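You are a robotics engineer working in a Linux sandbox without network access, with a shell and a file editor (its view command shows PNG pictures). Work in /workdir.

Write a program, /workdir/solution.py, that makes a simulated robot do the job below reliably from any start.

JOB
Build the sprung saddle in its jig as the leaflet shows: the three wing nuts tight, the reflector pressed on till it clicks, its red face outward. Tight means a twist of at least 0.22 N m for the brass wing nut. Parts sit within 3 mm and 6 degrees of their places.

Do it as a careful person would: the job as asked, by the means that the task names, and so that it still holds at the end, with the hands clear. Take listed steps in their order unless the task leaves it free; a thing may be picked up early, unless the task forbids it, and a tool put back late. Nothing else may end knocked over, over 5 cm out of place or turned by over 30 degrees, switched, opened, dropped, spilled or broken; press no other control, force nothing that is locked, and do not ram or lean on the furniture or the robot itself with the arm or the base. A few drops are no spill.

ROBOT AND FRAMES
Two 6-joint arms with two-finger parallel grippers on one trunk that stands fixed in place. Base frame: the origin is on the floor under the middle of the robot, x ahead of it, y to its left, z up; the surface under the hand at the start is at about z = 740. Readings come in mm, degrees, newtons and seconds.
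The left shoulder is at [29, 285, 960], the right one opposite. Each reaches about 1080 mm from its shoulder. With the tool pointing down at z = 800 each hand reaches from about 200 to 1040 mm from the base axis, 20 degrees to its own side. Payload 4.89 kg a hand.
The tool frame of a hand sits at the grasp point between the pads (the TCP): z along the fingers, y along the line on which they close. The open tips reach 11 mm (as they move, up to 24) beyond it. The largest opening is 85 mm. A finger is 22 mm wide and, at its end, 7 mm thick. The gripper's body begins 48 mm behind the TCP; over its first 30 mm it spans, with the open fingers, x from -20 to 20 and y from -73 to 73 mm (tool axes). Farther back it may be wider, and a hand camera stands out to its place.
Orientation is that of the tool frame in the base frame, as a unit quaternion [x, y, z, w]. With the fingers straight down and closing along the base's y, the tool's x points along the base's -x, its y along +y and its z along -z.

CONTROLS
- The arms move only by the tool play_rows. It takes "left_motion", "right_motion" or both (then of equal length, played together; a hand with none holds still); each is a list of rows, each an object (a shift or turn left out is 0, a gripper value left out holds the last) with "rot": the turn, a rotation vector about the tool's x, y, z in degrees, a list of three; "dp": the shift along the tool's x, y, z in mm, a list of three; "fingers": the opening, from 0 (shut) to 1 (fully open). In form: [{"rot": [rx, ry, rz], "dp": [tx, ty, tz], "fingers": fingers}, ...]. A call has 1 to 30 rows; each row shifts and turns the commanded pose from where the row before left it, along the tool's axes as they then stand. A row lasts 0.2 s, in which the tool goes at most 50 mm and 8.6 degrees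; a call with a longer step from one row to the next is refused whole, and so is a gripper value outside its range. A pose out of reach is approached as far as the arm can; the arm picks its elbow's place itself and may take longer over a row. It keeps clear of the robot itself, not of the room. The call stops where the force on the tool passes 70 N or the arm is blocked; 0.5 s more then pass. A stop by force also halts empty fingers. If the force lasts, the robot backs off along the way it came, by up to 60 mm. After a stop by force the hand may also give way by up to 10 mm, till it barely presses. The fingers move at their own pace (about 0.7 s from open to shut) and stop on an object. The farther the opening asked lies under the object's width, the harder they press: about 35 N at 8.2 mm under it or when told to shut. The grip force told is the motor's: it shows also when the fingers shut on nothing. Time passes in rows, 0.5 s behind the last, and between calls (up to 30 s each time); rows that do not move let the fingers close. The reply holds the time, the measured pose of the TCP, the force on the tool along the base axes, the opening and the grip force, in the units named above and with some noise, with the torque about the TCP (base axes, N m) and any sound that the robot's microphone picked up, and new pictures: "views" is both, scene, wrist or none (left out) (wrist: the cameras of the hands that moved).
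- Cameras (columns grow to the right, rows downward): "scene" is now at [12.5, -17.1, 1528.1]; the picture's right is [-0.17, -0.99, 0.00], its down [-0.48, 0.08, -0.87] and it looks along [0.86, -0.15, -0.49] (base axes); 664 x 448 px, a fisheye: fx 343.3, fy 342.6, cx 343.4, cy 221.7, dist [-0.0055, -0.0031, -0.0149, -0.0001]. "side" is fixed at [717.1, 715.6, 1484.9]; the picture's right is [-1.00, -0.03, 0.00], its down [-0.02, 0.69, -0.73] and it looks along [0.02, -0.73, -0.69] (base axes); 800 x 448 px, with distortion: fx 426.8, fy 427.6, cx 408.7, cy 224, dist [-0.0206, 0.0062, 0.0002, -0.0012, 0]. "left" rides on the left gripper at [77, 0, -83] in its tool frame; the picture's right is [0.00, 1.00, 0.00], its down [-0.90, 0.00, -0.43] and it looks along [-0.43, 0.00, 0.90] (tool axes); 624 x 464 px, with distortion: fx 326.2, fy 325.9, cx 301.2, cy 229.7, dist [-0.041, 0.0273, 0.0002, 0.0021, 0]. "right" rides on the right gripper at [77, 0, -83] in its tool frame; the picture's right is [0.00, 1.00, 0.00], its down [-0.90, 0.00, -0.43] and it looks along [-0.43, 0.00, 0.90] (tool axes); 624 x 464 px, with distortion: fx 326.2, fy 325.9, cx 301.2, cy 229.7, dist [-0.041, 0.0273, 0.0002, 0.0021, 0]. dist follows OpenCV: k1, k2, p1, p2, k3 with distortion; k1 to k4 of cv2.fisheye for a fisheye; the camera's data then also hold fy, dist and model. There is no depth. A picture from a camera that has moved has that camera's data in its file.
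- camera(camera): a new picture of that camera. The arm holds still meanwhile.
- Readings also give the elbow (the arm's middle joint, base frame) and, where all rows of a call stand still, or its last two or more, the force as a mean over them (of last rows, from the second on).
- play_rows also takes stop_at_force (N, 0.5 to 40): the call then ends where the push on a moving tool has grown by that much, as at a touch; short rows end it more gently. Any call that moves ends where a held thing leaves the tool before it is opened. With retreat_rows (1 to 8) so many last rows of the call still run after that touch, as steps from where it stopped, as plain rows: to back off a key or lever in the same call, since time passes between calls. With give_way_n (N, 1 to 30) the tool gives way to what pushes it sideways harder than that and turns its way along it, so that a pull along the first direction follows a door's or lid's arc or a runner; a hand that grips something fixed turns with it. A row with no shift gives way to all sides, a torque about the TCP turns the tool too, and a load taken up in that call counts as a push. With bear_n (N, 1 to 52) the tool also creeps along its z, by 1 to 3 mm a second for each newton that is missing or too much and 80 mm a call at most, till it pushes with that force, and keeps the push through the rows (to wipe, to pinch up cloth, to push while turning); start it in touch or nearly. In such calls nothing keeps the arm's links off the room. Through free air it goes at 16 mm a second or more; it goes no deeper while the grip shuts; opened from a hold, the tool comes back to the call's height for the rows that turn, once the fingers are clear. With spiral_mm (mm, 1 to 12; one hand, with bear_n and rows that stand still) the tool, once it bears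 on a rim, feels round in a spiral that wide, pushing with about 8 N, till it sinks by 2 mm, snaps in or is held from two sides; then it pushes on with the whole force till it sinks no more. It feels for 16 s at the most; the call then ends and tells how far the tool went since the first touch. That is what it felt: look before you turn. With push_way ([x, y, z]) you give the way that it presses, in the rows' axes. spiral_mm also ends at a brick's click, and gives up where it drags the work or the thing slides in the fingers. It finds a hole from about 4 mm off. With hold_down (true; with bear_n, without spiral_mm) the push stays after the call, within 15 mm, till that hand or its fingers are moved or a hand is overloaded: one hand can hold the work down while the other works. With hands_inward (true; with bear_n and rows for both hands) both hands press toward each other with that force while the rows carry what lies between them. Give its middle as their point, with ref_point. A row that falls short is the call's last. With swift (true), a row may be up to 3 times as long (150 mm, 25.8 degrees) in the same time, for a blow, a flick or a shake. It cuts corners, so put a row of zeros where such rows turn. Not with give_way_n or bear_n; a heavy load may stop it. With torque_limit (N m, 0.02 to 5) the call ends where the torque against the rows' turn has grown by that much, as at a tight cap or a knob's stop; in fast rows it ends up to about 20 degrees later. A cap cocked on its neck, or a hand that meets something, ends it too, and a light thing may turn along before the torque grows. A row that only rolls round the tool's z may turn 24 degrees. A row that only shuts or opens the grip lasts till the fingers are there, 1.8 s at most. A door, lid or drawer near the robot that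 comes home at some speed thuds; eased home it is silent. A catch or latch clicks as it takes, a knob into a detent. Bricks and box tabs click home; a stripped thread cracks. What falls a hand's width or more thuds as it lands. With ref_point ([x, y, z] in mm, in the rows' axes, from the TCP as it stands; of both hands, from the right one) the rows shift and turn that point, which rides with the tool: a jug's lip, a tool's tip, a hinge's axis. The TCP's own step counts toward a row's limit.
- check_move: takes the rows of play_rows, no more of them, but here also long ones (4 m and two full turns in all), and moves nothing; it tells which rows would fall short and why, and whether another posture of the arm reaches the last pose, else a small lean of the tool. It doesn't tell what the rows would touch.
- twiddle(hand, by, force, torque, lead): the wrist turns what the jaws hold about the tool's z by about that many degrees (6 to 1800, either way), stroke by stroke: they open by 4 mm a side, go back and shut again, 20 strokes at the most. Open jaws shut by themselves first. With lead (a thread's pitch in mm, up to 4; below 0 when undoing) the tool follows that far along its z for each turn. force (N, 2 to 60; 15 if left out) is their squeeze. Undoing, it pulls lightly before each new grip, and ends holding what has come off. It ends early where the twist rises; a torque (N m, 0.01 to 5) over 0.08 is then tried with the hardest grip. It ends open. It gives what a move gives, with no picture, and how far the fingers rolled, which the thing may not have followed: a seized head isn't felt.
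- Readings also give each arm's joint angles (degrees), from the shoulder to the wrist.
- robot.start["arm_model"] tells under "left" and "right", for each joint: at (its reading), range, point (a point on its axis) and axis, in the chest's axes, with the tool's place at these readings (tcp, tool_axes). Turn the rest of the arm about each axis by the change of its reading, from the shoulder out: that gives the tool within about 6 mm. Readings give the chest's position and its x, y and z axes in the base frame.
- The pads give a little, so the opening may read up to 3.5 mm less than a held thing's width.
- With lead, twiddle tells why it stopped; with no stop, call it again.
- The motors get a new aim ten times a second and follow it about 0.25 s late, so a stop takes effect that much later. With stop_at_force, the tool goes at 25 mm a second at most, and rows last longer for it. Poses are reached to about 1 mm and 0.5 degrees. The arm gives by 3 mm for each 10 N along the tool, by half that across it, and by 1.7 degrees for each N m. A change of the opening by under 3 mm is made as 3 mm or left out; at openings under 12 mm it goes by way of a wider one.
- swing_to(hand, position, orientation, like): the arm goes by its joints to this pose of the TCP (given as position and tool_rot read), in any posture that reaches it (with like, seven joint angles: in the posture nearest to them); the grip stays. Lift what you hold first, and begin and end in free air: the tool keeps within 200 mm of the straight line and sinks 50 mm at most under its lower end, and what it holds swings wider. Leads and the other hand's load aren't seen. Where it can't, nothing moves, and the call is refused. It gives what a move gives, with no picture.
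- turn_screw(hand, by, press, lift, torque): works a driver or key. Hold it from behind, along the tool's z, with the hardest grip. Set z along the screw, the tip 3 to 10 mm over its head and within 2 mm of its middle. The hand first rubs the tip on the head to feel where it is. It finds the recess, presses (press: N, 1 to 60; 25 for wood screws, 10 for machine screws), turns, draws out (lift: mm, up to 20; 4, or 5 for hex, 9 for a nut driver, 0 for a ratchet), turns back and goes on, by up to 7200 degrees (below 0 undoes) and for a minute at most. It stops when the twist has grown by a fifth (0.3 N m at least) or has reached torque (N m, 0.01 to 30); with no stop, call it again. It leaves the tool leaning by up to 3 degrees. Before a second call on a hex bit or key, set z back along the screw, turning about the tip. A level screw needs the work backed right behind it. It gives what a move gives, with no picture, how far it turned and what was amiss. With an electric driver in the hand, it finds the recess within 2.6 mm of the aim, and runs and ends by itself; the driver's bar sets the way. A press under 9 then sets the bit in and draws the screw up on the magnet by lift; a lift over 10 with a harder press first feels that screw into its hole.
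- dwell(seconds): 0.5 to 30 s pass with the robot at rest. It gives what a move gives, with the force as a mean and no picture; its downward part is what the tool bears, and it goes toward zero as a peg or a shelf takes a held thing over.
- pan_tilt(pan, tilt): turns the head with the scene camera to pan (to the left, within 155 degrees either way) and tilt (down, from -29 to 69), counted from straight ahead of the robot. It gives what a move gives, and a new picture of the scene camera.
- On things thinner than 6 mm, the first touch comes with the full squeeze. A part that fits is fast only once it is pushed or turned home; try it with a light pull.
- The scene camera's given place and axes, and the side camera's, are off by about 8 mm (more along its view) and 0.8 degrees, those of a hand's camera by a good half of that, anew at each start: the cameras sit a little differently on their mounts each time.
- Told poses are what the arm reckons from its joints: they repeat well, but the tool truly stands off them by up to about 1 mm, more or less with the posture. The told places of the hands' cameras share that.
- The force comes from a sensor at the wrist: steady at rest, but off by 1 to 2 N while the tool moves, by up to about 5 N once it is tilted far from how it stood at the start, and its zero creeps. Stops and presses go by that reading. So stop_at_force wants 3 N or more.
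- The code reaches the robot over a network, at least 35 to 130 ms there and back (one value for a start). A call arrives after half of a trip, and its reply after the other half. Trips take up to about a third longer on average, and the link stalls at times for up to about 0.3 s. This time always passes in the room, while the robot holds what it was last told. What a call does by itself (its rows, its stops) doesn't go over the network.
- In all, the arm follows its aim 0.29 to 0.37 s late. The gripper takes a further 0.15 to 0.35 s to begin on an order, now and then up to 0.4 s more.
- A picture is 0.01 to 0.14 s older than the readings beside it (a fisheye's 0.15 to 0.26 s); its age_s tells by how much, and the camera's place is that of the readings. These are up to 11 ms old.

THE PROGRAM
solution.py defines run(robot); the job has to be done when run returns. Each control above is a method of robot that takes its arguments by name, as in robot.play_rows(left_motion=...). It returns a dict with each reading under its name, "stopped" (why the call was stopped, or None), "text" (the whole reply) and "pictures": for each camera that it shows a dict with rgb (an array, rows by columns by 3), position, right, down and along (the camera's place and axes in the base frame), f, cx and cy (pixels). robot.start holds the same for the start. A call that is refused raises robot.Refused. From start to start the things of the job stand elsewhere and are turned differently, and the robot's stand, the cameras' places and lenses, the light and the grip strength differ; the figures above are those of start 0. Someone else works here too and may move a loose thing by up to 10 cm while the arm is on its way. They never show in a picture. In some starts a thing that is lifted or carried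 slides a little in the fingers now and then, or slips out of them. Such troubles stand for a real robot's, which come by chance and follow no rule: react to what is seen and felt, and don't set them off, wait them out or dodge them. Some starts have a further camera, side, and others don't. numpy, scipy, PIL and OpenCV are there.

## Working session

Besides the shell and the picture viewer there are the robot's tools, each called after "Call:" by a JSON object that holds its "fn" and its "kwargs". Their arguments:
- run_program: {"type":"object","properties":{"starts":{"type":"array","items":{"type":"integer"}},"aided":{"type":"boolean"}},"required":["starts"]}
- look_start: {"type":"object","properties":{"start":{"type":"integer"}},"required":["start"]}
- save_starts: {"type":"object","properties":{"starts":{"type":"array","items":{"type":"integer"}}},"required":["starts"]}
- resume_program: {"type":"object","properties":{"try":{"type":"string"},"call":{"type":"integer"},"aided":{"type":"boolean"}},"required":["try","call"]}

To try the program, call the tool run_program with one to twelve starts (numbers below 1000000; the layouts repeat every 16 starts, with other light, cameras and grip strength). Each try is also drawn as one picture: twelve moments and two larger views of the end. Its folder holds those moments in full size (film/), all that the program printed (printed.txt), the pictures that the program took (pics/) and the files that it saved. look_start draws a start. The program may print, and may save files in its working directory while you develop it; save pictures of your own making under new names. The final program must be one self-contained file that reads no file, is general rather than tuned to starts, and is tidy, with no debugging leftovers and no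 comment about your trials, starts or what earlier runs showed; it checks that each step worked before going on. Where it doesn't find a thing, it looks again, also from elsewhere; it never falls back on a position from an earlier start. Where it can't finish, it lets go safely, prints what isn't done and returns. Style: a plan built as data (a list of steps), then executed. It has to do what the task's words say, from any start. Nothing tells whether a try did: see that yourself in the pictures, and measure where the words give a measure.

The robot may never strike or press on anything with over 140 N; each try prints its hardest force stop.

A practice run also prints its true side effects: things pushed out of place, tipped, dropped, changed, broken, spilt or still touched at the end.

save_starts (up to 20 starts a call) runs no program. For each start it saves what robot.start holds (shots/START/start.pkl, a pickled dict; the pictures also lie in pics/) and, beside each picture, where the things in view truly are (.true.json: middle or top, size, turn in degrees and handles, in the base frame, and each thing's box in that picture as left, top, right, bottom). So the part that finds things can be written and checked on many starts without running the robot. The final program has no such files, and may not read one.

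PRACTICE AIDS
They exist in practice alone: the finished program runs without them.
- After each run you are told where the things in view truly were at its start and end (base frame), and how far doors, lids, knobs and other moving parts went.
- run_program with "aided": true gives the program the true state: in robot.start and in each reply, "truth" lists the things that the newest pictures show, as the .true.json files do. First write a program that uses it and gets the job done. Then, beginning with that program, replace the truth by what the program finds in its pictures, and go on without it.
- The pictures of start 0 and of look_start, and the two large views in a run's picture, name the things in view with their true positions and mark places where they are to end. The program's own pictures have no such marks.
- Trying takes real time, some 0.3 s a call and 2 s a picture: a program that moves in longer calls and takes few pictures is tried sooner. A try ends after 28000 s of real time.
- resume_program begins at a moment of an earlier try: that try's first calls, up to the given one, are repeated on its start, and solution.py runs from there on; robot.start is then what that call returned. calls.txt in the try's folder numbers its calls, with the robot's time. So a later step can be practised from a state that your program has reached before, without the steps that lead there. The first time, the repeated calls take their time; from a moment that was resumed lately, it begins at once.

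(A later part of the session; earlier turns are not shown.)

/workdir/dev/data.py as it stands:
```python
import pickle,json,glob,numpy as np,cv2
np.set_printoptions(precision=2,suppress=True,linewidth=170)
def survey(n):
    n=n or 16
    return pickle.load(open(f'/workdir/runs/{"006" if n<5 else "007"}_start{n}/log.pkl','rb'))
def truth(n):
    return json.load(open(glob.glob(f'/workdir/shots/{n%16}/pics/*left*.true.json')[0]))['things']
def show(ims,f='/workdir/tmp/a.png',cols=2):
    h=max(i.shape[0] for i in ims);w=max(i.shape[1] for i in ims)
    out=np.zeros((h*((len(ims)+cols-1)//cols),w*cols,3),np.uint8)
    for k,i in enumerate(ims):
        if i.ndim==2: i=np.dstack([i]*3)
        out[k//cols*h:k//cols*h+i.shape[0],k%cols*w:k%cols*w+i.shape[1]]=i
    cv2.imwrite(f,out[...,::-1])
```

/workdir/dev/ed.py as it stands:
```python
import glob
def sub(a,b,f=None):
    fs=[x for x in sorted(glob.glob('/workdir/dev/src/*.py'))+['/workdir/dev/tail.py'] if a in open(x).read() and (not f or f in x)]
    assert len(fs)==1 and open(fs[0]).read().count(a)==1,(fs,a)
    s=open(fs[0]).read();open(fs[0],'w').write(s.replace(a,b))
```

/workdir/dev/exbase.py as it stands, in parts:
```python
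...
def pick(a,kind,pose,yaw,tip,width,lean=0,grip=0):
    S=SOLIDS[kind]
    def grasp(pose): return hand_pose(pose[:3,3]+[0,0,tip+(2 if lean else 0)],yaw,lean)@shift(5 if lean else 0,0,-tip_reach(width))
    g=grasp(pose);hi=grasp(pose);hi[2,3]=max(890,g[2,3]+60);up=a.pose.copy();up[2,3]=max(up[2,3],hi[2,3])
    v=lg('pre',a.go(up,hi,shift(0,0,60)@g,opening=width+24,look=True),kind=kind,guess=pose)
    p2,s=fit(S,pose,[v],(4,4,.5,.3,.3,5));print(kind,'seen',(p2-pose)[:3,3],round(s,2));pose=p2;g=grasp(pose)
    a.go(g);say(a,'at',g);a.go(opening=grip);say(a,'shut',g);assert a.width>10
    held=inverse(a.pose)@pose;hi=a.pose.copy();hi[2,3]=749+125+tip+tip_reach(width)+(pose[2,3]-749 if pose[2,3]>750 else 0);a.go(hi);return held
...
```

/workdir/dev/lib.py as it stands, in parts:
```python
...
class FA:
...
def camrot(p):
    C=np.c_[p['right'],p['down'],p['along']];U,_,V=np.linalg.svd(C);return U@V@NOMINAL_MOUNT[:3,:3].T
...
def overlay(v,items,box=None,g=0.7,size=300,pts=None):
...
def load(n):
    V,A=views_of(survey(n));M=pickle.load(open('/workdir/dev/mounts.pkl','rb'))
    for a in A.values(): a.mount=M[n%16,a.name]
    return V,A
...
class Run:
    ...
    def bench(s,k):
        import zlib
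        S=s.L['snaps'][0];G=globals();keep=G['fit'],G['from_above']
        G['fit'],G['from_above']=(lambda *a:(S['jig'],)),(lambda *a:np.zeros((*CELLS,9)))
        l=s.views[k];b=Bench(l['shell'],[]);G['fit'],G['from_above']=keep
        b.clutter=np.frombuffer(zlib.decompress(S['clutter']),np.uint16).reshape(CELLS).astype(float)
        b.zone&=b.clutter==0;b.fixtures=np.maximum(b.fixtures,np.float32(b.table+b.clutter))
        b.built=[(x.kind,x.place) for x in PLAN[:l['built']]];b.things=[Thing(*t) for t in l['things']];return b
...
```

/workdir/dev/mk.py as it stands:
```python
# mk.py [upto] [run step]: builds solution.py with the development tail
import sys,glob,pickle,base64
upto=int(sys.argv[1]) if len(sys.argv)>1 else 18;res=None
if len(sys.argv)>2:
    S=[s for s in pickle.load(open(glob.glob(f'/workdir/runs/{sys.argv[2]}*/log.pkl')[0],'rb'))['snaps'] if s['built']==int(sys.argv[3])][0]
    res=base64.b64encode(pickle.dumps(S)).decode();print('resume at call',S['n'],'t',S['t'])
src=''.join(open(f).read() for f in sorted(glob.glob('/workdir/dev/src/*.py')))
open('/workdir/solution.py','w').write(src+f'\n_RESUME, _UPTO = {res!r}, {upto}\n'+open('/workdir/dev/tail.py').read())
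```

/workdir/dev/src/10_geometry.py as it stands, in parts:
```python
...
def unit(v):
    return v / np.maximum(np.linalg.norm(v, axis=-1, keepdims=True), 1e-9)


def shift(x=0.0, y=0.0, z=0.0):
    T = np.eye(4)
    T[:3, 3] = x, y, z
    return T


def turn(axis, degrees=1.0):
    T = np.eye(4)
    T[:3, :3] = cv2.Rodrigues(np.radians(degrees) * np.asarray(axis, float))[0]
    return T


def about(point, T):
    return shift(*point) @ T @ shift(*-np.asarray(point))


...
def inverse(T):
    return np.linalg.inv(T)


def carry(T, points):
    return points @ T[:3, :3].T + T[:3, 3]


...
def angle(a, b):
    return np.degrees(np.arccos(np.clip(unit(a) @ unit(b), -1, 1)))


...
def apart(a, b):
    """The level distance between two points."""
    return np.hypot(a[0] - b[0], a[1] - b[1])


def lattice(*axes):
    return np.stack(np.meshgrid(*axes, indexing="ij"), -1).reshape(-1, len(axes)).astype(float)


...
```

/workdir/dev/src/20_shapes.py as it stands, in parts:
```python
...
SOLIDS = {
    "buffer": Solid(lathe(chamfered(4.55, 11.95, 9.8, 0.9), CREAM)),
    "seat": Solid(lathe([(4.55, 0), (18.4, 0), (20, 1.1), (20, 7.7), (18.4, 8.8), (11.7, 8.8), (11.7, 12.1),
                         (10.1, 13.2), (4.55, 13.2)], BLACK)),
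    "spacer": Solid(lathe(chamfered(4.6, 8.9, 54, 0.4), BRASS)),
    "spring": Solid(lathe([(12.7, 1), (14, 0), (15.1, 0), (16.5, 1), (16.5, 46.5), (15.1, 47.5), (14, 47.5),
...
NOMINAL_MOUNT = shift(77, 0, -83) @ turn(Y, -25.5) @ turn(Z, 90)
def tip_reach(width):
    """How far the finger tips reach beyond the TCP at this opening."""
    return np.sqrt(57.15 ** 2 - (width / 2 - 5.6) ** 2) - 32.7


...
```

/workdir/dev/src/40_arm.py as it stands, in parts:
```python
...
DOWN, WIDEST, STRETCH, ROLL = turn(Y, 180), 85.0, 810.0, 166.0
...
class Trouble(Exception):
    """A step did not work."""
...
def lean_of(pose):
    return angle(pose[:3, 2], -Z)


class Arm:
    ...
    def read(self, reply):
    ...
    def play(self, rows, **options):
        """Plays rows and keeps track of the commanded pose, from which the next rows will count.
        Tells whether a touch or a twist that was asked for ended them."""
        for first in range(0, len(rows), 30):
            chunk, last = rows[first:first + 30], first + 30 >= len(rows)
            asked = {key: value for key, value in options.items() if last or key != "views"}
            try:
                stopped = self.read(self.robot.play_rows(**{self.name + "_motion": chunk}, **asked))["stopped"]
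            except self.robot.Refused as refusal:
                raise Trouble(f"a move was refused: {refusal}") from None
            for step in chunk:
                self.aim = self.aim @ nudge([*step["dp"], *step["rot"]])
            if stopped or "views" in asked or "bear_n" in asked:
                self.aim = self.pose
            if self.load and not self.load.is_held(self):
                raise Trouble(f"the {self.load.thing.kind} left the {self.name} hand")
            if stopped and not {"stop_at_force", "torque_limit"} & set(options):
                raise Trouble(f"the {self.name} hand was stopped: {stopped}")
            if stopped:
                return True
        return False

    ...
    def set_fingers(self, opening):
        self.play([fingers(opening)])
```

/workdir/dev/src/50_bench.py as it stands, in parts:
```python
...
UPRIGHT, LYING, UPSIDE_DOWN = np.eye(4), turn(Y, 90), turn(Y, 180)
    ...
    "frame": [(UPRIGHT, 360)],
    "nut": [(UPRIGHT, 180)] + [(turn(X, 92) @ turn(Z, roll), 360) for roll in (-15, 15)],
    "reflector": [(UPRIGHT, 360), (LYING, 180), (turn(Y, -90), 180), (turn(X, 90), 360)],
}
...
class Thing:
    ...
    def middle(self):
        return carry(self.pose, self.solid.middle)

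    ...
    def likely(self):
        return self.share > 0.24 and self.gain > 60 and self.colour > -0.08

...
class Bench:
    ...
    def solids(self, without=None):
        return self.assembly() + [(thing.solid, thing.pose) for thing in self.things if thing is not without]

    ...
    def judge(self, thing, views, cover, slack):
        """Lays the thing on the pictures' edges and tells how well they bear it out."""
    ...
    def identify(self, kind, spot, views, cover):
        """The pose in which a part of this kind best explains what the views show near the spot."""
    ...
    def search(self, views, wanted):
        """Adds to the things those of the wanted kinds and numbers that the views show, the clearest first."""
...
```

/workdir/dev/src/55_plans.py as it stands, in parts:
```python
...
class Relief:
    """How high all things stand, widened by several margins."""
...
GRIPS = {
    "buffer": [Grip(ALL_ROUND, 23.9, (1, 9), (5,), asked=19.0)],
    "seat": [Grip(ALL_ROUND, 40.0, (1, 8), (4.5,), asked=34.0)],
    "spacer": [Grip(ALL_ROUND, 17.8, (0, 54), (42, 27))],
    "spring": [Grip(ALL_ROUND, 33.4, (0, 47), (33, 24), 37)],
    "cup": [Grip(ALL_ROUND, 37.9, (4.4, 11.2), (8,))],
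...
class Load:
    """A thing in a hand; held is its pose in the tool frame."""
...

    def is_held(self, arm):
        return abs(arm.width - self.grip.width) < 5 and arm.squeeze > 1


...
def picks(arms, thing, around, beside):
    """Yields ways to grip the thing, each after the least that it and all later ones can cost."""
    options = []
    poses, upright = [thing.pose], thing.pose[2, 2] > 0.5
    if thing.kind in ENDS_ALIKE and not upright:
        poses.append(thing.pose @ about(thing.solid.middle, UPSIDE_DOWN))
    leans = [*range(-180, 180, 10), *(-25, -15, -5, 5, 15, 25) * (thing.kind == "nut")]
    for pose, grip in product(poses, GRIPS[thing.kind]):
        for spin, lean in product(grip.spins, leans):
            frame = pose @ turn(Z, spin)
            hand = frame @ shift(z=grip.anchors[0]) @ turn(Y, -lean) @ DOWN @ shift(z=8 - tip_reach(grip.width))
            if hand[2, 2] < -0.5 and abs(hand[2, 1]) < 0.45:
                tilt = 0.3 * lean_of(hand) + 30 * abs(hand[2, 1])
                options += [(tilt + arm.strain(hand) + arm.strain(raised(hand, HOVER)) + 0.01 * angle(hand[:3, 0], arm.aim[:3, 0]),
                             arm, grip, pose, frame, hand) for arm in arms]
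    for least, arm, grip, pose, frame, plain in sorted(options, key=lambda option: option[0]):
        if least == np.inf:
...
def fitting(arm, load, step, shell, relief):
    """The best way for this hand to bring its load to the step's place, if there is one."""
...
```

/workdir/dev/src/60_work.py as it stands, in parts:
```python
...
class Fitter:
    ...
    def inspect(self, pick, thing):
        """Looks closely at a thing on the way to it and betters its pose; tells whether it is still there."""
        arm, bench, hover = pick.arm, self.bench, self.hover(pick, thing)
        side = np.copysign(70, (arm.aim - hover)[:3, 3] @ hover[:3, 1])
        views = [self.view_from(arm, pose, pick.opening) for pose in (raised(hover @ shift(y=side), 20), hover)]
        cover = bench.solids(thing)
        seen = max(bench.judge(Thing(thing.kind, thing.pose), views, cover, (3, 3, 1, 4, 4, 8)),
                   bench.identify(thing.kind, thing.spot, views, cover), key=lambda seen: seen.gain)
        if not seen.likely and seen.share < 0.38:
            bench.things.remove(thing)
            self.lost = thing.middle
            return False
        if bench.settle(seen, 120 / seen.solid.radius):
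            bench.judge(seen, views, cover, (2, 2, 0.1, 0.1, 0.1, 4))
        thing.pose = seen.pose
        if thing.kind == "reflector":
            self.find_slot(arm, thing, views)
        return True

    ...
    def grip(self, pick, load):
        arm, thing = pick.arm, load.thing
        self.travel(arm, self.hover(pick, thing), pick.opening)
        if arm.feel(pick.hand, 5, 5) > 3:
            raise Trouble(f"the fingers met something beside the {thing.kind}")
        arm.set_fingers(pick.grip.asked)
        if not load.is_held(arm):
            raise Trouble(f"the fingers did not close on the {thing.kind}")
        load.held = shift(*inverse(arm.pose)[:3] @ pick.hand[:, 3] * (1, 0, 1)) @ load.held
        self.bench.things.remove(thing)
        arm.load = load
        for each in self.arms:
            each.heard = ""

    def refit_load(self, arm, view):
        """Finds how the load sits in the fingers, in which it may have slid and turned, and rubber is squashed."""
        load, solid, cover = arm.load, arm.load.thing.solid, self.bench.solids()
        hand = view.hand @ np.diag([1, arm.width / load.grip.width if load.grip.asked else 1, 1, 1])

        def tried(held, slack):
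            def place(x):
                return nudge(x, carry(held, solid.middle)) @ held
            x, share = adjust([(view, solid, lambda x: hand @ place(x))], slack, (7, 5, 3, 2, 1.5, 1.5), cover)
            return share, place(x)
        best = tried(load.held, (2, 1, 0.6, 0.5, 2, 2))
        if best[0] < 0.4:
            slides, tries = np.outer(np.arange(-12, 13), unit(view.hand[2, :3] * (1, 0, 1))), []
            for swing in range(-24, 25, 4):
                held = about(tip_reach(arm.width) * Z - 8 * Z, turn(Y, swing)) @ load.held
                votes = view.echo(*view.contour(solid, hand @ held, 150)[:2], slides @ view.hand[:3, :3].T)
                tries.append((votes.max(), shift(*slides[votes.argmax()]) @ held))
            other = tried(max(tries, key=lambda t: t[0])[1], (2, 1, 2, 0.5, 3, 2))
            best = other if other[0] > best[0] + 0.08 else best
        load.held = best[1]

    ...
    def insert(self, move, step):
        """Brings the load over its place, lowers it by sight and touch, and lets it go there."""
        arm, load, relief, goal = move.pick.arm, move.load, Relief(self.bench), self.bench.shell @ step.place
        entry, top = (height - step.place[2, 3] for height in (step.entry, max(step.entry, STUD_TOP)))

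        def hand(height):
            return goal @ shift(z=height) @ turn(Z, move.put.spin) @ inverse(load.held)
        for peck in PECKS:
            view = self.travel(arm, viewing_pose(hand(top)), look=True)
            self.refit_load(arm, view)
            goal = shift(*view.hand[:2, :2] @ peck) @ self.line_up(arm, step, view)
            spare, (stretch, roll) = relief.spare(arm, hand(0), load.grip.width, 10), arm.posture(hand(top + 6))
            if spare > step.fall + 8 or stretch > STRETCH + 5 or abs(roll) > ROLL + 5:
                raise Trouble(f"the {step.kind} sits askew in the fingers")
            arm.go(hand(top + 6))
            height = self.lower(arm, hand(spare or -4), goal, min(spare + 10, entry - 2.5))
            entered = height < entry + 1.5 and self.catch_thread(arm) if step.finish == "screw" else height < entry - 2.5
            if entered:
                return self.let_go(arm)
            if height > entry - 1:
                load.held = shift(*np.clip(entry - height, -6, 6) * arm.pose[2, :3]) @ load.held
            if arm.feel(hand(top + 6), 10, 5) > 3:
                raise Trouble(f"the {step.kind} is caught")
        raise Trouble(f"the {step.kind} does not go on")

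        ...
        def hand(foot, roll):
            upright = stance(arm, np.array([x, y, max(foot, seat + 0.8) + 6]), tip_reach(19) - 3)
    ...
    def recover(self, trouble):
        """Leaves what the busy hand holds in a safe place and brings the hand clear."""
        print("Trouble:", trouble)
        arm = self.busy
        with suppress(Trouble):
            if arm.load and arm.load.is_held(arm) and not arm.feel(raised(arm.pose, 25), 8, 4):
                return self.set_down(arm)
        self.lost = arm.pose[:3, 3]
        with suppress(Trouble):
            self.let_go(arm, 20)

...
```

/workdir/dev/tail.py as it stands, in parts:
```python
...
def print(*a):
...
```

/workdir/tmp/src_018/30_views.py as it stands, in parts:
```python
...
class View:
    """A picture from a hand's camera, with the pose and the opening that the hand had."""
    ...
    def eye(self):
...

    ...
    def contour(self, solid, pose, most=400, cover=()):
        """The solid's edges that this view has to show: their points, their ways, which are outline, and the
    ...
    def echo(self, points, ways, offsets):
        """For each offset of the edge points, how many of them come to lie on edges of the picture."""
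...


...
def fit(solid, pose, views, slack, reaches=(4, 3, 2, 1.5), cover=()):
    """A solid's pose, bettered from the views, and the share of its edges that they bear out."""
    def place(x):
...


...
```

View /workdir/tmp/a.png

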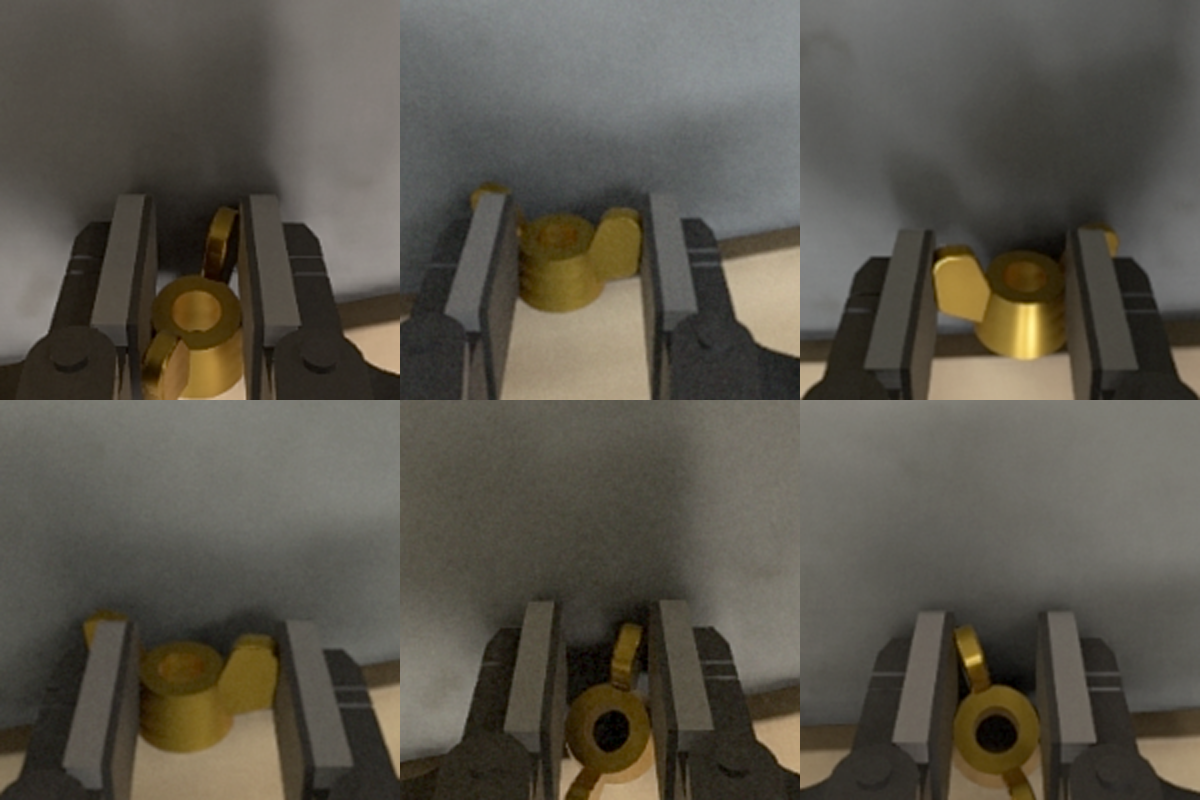

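```bash
cd /workdir; grep -v "twist\|refit_shell\|fit sight" runs/019_start9/trace.txt | sed -n '/== spring on the rear left/,/== cup/p' | cut -c1-150; cat > tmp/v.py <<'E'
exec(open('/workdir/dev/lib.py').read())
R=Run('019_start9');ims=[]
for k,l in enumerate(R.views):
    if 228<l['t']<300 and l['tag'] in('inspect','set_down'):
        v=R[k];it=[(SOLIDS[l['load'][0]],v.hand@l['load'][1])] if l['load'] else [(SOLIDS[a],p) for a,p in l['things'] if a=='spring']
        ims.append(overlay(v,it,size=300));print(k,l['t'],l['tag'],end='; ')
show(ims[:8],cols=4)
E
python tmp/v.py
```

```text
 226.2 c84  == spring on the rear left stud cpu 43 real 293 mem 424
 226.2 c84    choose right spring [ 804.1 -450.3  755.5] tilt 88 cost 73 direct False lean 42 yaw 83 open 51
 234.0 c86       fit inspect v41 [-0.51 -0.22  0.65  0.58 -0.46  0.61] 0.17
 234.0 c86    inspect False spring [ 804.1 -450.3  755.5] tilt 88 [ 0.1 -5.3 -1.5]
 234.0 c86    MISSING {'spring': 1}
 242.2 c89    search {'spring': 1} left {'spring': 1} ['post [734.6 354.5 801.1] tilt 1 0.47', 'reflector [794.6 299.8 763.3] tilt 0 0.63']
 256.5 c94    search {'spring': 1} left {} ['reflector [794.6 299.8 763.3] tilt 0 0.63', 'spring [ 802.2 -445.3  754.9] tilt 93 0.25']
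 256.5 c94    choose right spring [ 802.2 -445.3  754.9] tilt 87 cost 74 direct False lean 33 yaw -86 open 51
 265.6 c96       fit inspect v51 [-0.18 -0.68 -0.61 -0.83  0.23 -1.43] 0.19
 265.6 c96       fit inspect v51 [-0.18 -0.19 -0.    0.   -0.   -0.74] 0.29
 265.6 c96    inspect True spring [ 803.7 -450.4  755.4] tilt 90 [-0.3 -5.4 -1.6]
 265.6 c96    grip right spring [ 803.7 -450.4  755.4] tilt 90 cost 15 direct False lean 30 yaw -96 open 51
 272.2 c98      feel short 0.0 F [-0.1  1.1  0.8] w 51.3 lean 30 at [ 805.7 -433.6  768.9]
 273.7 c99     gripped 32.8 25.2 [0.  1.  0.5] [ 0.12 -0.05 -0.24]
 273.7 c99    set_down
 278.4 c100      fit refit_load v52 [ 0.94 -0.03 -0.36  0.02  1.71  0.53] 0.37
 278.4 c100      fit refit_load v52 [-0.59 -0.12  1.21 -0.1   0.28 -1.5 ] 0.52
 278.4 c100    held 32.8 25.9 [-2.2 -0.3  1.7]
 283.1 c102     feel short 10.25 F [-2.6  0.5  0.1] w 32.8 lean 35 at [583.4   8.  784.1]
 285.3 c104   choose right spring [575.1   3.  769.8] tilt 0 cost 1 direct True lean 0 yaw 30 open 51
 289.5 c106      fit inspect v54 [ 0.79 -0.1  -0.28 -0.58 -1.16  0.4 ] 0.1
 289.5 c106   inspect False spring [575.1   3.  769.8] tilt 0 [-19.9 -12.    5.8]
 289.5 c106   MISSING {'spring': 1}
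 296.0 c109   search {'spring': 1} left {} ['reflector [794.6 299.8 763.3] tilt 0 0.63', 'spring [594.   14.7 761.4] tilt 4 0.49']
 296.0 c109   choose right spring [594.   14.7 761.4] tilt 4 cost 2 direct True lean 4 yaw 15 open 51
 299.8 c111      fit inspect v59 [ 1.01  0.58 -2.35  1.82 -0.37  0.14] 0.43
 299.8 c111   inspect True spring [595.   15.3 759.1] tilt 5 [ 0.   0.3 -4.9]
 299.8 c111   grip right spring [595.   15.3 759.1] tilt 5 cost 2 direct False lean 5 yaw 27 open 51
 304.4 c113     feel short 0.0 F [0.5 0.7 0. ] w 51.3 lean 5 at [593.4  14.3 783.6]
 306.6 c114    gripped 33.2 25.8 [0.7 0.3 0.3] [ 0.1  -0.08  0.  ]
 309.5 c115      fit refit_load v60 [-0.44  0.24  0.04 -0.14 -0.63 -0.04] 0.39
 309.5 c115      fit refit_load v60 [ 1.08  0.2  -1.57  0.04  0.04  0.3 ] 0.37
 309.5 c115    held 33.2 25.4 [ 0.4  0.6 -4.6]
 316.2 c117     feel short 4.73 F [-0.4  0.5  1. ] w 33.2 lean 1 at [785.5 -58.2 809.7]
 320.0 c120   sight [ 0.04 -0.57 -2.48]
 320.0 c120 == cup on the rear right stud cpu 57 real 398 mem 424
40 232.5 inspect; 41 234.0 inspect; 50 264.1 inspect; 51 265.6 inspect; 52 278.4 set_down; 53 287.9 inspect; 54 289.5 inspect; 58 298.3 inspect; 59 299.8 inspect; 
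```

View /workdir/tmp/a.png

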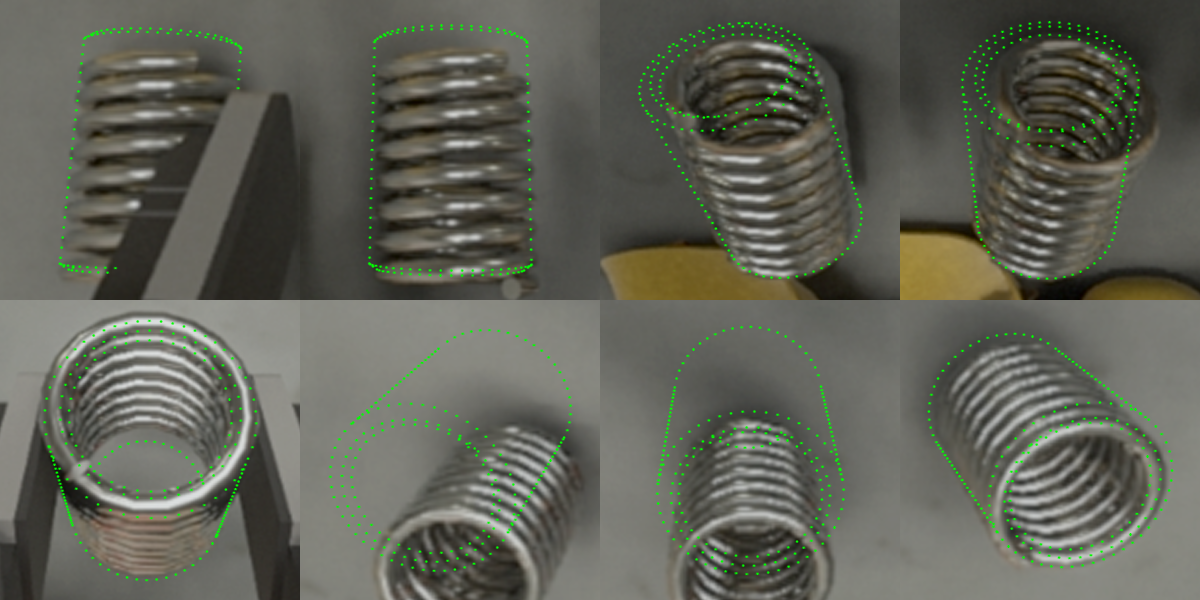

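```bash
cd /workdir; cat > tmp/v.py <<'E'
exec(open('/workdir/dev/lib.py').read())
import re
def d(t): return f"{t.middle.round()} tilt {angle(t.pose[:3,2],Z):3.0f} g {t.gain:5.0f} c {t.colour:5.2f} s {t.share:4.2f}"
for name in sorted(glob.glob('/workdir/runs/01[89]_*')):
    R=Run(name.split('/')[-1]);L=open(name+'/trace.txt').read().split('\n')
    for i,l in enumerate(L):
        m=re.search(r'inspect (True|False) (\w+) \[(.*?)\].*?(\[.*\])?$',l)
        if not m: continue
        sh=float(L[i-1].split()[-1]);k=int(re.search(r' v(\d+) ',L[i-1]).group(1))
        if m.group(1)=='True' and sh>0.42: continue
        B=R.bench(k);V=[R[k-1],R[k]];p=np.array(m.group(3).split(),float)
        t=min((t for t in B.things if t.kind==m.group(2)),key=lambda t:apart(t.middle,p));cover=B.solids(t)
        s=max(B.judge(Thing(t.kind,t.pose),V,cover,(3,3,1,4,4,8)),B.identify(t.kind,t.spot,V,cover),key=lambda s:s.gain)
        last=B.judge(Thing(t.kind,s.pose),V[1:],cover,(.1,)*6)
        print(name[-8:],k,m.group(1),t.kind,d(s),m.group(4),'| last g %.0f c %.2f s %.2f'%(last.gain,last.colour,last.share))
E
python tmp/v.py
```

```text
8_start0 41 True spring [ 905. -448.  756.] tilt  92 g   355 c  0.26 s 0.26 [-0.1 -3.  -0.1] | last g 366 c 0.26 s 0.27Traceback (most recent call last):
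  File "/workdir/tmp/v.py", line 9, in <module>
    sh=float(L[i-1].split()[-1]);k=int(re.search(r' v(\d+) ',L[i-1]).group(1))
ValueError: could not convert string to float: ']'
```

```bash
cd /workdir; sed -i "s/        if not m: continue/        if not m or m.group(2)=='reflector': continue/" tmp/v.py; python tmp/v.py
```

```text
8_start0 41 True spring [ 905. -448.  756.] tilt  92 g   355 c  0.26 s 0.26 [-0.1 -3.  -0.1] | last g 366 c 0.26 s 0.27
_start12 41 True spring [ 948. -163.  771.] tilt   2 g   615 c  0.35 s 0.40 [-0.4 -0.5 -1. ] | last g 578 c 0.30 s 0.41
_start12 49 True cup [ 870. -262.  755.] tilt   2 g   648 c  0.36 s 0.39 [-0.8 -0.2 -0.6] | last g 495 c 0.37 s 0.33
8_start2 57 False buffer [629. 303. 744.] tilt   1 g    32 c -0.41 s 0.37 [-15.2 -57.3  -0.9] | last g -902 c -0.90 s 0.00
8_start7 37 True spring [ 962. -325.  771.] tilt   2 g   653 c  0.32 s 0.44 [-1.6 -0.1 -1.1] | last g 691 c 0.36 s 0.45
_start10 29 True seat [ 673. -145.  753.] tilt  20 g   345 c  0.02 s 0.37 [ 46.  -29.6   7.3] | last g -1592 c -0.43 s 0.03
_start10 33 False seat [ 662. -132.  750.] tilt 176 g  -913 c -0.21 s 0.06 [ 46.  -29.6   7.3] | last g -491 c 0.29 s 0.06
_start10 50 True spring [ 846. -349.  756.] tilt  89 g   505 c  0.36 s 0.27 [ 1.4 -1.7  0.2] | last g 492 c 0.36 s 0.27
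_start10 64 True cup [570.  48. 746.] tilt   4 g   982 c  0.47 s 0.50 [-0.6 -0.3 -0.2] | last g 987 c 0.47 s 0.51
_start11 38 False seat [ 709. -456.  752.] tilt 180 g -1465 c -0.84 s 0.05 [ 52.9 -25.1   8.9] | last g -1458 c -0.84 s 0.05
_start11 59 True spacer [845.  21. 763.] tilt  89 g   343 c  0.30 s 0.35 [ 3.3 -0.1 -5. ] | last g 631 c 0.40 s 0.39
_start14 44 True spring [931. -71. 771.] tilt   2 g   615 c  0.30 s 0.43 [-0.8 -0.1 -1. ] | last g 542 c 0.30 s 0.39
_start14 84 True nut [ 655. -124.  749.] tilt 124 g   740 c  0.43 s 0.45 [-0.1  0.2  1.1] | last g 793 c 0.46 s 0.46
_start14 88 False nut [ 655. -130.  749.] tilt  95 g    11 c  0.23 s 0.24 [-3.1  6.2  1.1] | last g -31 c 0.28 s 0.21
_start14 93 True nut [ 658. -130.  749.] tilt 128 g   498 c  0.31 s 0.38 [0.1 0.2 0.7] | last g 521 c 0.44 s 0.37
_start14 105 True nut [1001. -227.  749.] tilt  89 g   176 c  0.28 s 0.29 [ 217.  -269.9  -91.1] | last g 122 c 0.33 s 0.26
_start14 109 False nut [ 991. -215.  753.] tilt  96 g  -305 c  0.08 s 0.16 [ 217.  -269.9  -91.1] | last g -283 c 0.01 s 0.19
_start14 118 False nut [ 989. -210.  756.] tilt  32 g   -38 c  0.22 s 0.23 [ 211.8 -249.6  -91.2] | last g 3 c 0.26 s 0.24
9_start5 50 True spring [ 955. -190.  770.] tilt   1 g   713 c  0.38 s 0.43 [-0.7 -0.  -1.3] | last g 776 c 0.38 s 0.47
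9_start5 105 True nut [ 754. -317.  759.] tilt   0 g   332 c -0.19 s 0.40 [-68.3  61.   -1. ] | last g -1031 c -1.00 s 0.05
9_start5 109 False nut [ 742. -313.  759.] tilt   1 g  -933 c -1.00 s 0.08 [-68.3  61.   -1. ] | last g -908 c -1.00 s 0.08
9_start9 37 True spring [ 886. -166.  770.] tilt   1 g   809 c  0.39 s 0.49 [-0.9 -0.  -1.4] | last g 727 c 0.41 s 0.43
9_start9 41 False spring [ 804. -444.  755.] tilt  92 g   332 c  0.30 s 0.21 [ 0.1 -5.3 -1.5] | last g 334 c 0.30 s 0.21
9_start9 51 True spring [ 804. -450.  755.] tilt  88 g   525 c  0.38 s 0.32 [-0.3 -5.4 -1.6] | last g 481 c 0.34 s 0.31
9_start9 54 False spring [587.  13. 763.] tilt   1 g    82 c  0.16 s 0.24 [-19.9 -12.    5.8] | last g 97 c 0.14 s 0.26
9_start9 67 False cup [ 821. -208.  754.] tilt   2 g -1455 c -1.00 s 0.06 [-69.9 -35.7  -0.8] | last g -1419 c -1.00 s 0.08
```

```bash
cd /workdir; cat > tmp/e.py <<'E'
exec(open('/workdir/dev/ed.py').read())
sub('''    "nut": [(UPRIGHT, 180)] + [(turn(X, 92) @ turn(Z, roll), 360) for roll in (-15, 15)],
''','''    "nut": [(UPRIGHT, 180), (turn(X, 125), 360)] + [(turn(X, 91) @ turn(Z, roll), 360) for roll in (-19, 19)],
''')
sub("        return self.share > 0.24 and self.gain > 60 and self.colour > -0.08","        return self.share > (0.18 if self.kind == \"spring\" else 0.24) and self.gain > 60 and self.colour > -0.08")
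sub('''        if not seen.likely and seen.share < 0.38:
''','''        gone = fit(seen.solid, seen.pose, views[1:], (0.1,) * 6, (1.5,), cover)[1] < 0.12
        if gone or not seen.likely and seen.share < 0.38:
''')
sub('''    def is_held(self, arm):
        return abs(arm.width - self.grip.width) < 5 and arm.squeeze > 1
''','''    def follow(self, arm):
        """Tells whether the fingers still hold the thing. A nut that they squeeze askew across its wings
        rolls, rising off the ground, till they bear on its hub."""
        hub = GRIPS["nut"][0]
        if self.thing.kind == "nut" and self.grip is not hub and abs(arm.width - hub.width) < 3:
            rolled = min((self.held @ turn(Z, roll) for roll in range(-70, 71, 5)), key=lambda held: abs(abs(held[1, 0]) - 0.3))
            self.grip, self.held = hub, shift(*7 * arm.pose[2, :3] * (1, 0, 1)) @ rolled
        return abs(arm.width - self.grip.width) < 5 and arm.squeeze > 1
''')
sub("if self.load and not self.load.is_held(self):","if self.load and not self.load.follow(self):")
sub("arm.load.is_held(arm) and not","arm.load.follow(arm) and not")
sub('''        arm.set_fingers(pick.grip.asked)
        if not load.is_held(arm):
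''','''        with suppress(Trouble):  # a part that turns as the fingers shut may be told as lost
            arm.set_fingers(pick.grip.asked)
        if pick.grip.skew:
            arm.set_fingers(pick.grip.asked)
        if not load.follow(arm):
''')
sub('''    for pose, grip in product(poses, GRIPS[thing.kind]):
''','''    for pose, grip in product(poses, [grip for grip in GRIPS[thing.kind] if not grip.skew or abs(thing.pose[2, 2]) < 0.3]):
''')
sub('''            slides, tries = np.outer(np.arange(-12, 13), unit(view.hand[2, :3] * (1, 0, 1))), []
            for swing in range(-24, 25, 4):
                held = about(tip_reach(arm.width) * Z - 8 * Z, turn(Y, swing)) @ load.held
                votes = view.echo(*view.contour(solid, hand @ held, 150)[:2], slides @ view.hand[:3, :3].T)
                tries.append((votes.max(), shift(*slides[votes.argmax()]) @ held))
            other = tried(max(tries, key=lambda t: t[0])[1], (2, 1, 2, 0.5, 3, 2))
            best = other if other[0] > best[0] + 0.08 else best
''','''            slides, tries = lattice(np.arange(-12, 13), [0], np.arange(-12, 13)), []
            for swing, spin in product(range(-48, 49, 4), (-16, -8, 0, 8, 16) if load.thing.kind == "nut" else [0]):
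                held = about(tip_reach(arm.width) * Z - 10 * Z, turn(Y, swing)) @ load.held @ turn(Z, spin)
                votes = view.echo(*view.contour(solid, hand @ held, 150)[:2], slides @ view.hand[:3, :3].T)
                votes *= 1 - 0.008 * np.linalg.norm(slides, axis=1) - 0.002 * abs(swing)
                tries.append((votes.max(), shift(*slides[votes.argmax()]) @ held))
            others = [tried(held, (2, 1, 2, 2, 3, 2)) for _, held in sorted(tries, key=lambda t: -t[0])[:3]]
            best = max([(best[0] + 0.08, best[1]), *others], key=lambda t: t[0])
''')
sub('''        def hand(height):
            return goal @ shift(z=height) @ turn(Z, move.put.spin) @ inverse(load.held)
''','''        def hand(height):
            return goal @ shift(z=height) @ turn(Z, put.spin) @ inverse(load.held)
''')
sub('''        arm, load, relief, goal = move.pick.arm, move.load, Relief(self.bench), self.bench.shell @ step.place
''','''        arm, load, put = move.pick.arm, move.load, move.put
        relief, goal = Relief(self.bench), self.bench.shell @ step.place
''')
sub('''            if spare > step.fall + 8 or stretch > STRETCH + 5 or abs(roll) > ROLL + 5:
                raise Trouble(f"the {step.kind} sits askew in the fingers")
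''','''            askew = lean_of(hand(0)) > load.grip.most_lean + 8
            if askew or spare > step.fall + 8 or stretch > STRETCH + 5 or abs(roll) > ROLL + 5:
                put = fitting(arm, load, step, self.bench.shell, relief)
                if not put:
                    raise Trouble(f"the {step.kind} sits askew in the fingers")
                continue
''')
E
python tmp/e.py; cat > tmp/v.py <<'E'
exec(open('/workdir/dev/lib.py').read())
ims=[]
for s,tr in ((21,(779,-419,757)),(53,(780,-411,754)),(62,(670,-138,755))):
    d=f'/workdir/runs/020_start{s}';L=pickle.load(open(d+'/log.pkl','rb'))['views'];l=L[-1]
    f=sorted(glob.glob(d+'/pics/*.png'))[-1];pic=json.load(open(f[:-4]+'.json'));pic={**l['pic'],**pic};pic['rgb']=cv2.imread(f)[...,::-1].copy()
    a=FA(l['arm']);a.mount=l['mount'];a.width=19.;a.squeeze=30;a.pose=np.eye(4);a.pose[:3,:3]=camrot(pic)
    off=l['pose'][:3,3]+l['pose'][:3,:3]@NOMINAL_MOUNT[:3,3]-l['pic']['position']
    a.pose[:3,3]=pic['position']+off-a.pose[:3,:3]@NOMINAL_MOUNT[:3,3];v=View(a,pic)
    t=min((Thing(*t) for t in l['things'] if t[0]=='nut'),key=lambda t:apart(t.middle,tr))
    held=inverse(a.pose)@t.pose;held[1,3]=0
    a.load=Load(t,GRIPS['nut'][2],held);a.load.follow(a);h0=a.load.held
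    F=Fitter.__new__(Fitter);F.bench=type('B',(),{'solids':lambda s:[]})();t0=time.time()
    F.refit_load(a,v);P=a.pose@a.load.held
    print(s,carry(P,t.solid.middle)-tr,angle(P[:3,2],Z),a.load.held[1,:3],fit(t.solid,P,[v],(.1,)*6)[1],time.time()-t0)
    ims+=[overlay(v,[(t.solid,a.pose@h0)],box=(300,290,80)),overlay(v,[(t.solid,P)],box=(300,290,80))]
show(ims[::2]+ims[1::2],cols=3)
E
python tmp/v.py
```

```text
21 [0.2  0.21 0.31] 76.76988061599455 [-0.36  0.93 -0.01] 0.6117584336480241 0.2626454830169678
53 [ 0.46  3.06 -3.91] 51.9641318197314 [-0.31  0.95 -0.05] 0.49427528126610354 0.25621628761291504
62 [ 2.04  0.52 -0.91] 52.417915752512386 [-0.34 -0.94 -0.01] 0.6089222884088721 0.2713127136230469
```

View /workdir/tmp/a.png

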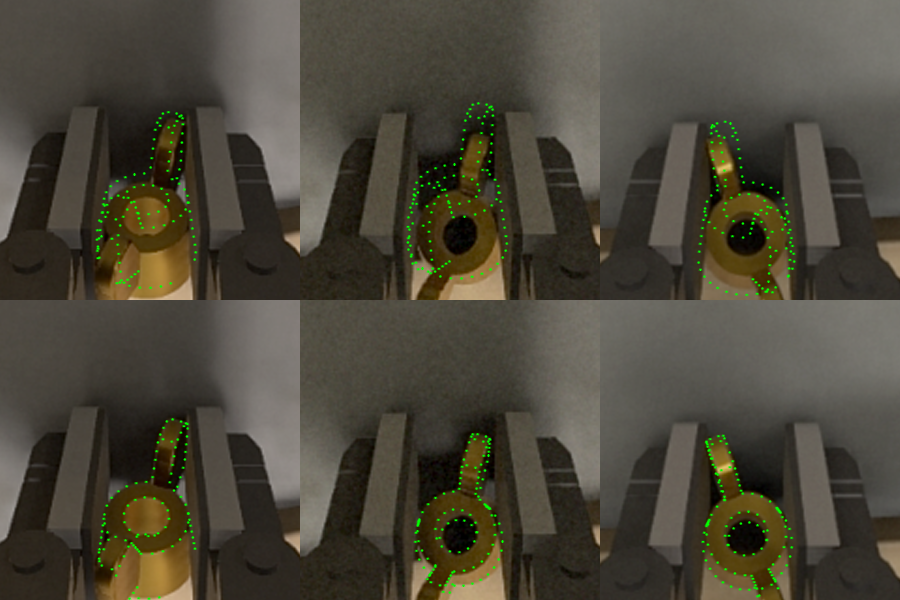

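```bash
cd /workdir; python dev/mk.py; python dev/dry.py 14 5 | cut -c1-170
```

```text
== 14
  nut on the nose stud           [ 664. -138.  749.] tilt  92 left  pick  13 w 37.0 lean  2 yaw   -5 gap 18 | SET  27 lean 55 yaw  -30 spare 0 tilt 35 1.1s
  nut on the rear left stud      [ 998. -214.  748.] tilt  92 right pick  21 w 37.0 lean 18 yaw    8 gap 18 | SET  93 lean 20 yaw   30 spare 0 tilt 90 0.2s
  nut on the rear left stud      [583.  51. 749.] tilt  90 right pick  11 w 37.0 lean 10 yaw   30 gap 18 | SET  24 lean 45 yaw   30 spare 0 tilt 35 1.0s
  moves 21 time 13
== 5
  nut on the rear right stud     [ 778. -421.  749.] tilt  89 right pick  12 w 37.0 lean  2 yaw   76 gap 18 | SET  28 lean 60 yaw   90 spare 0 tilt 30 0.7s
  moves 20 time 14
```

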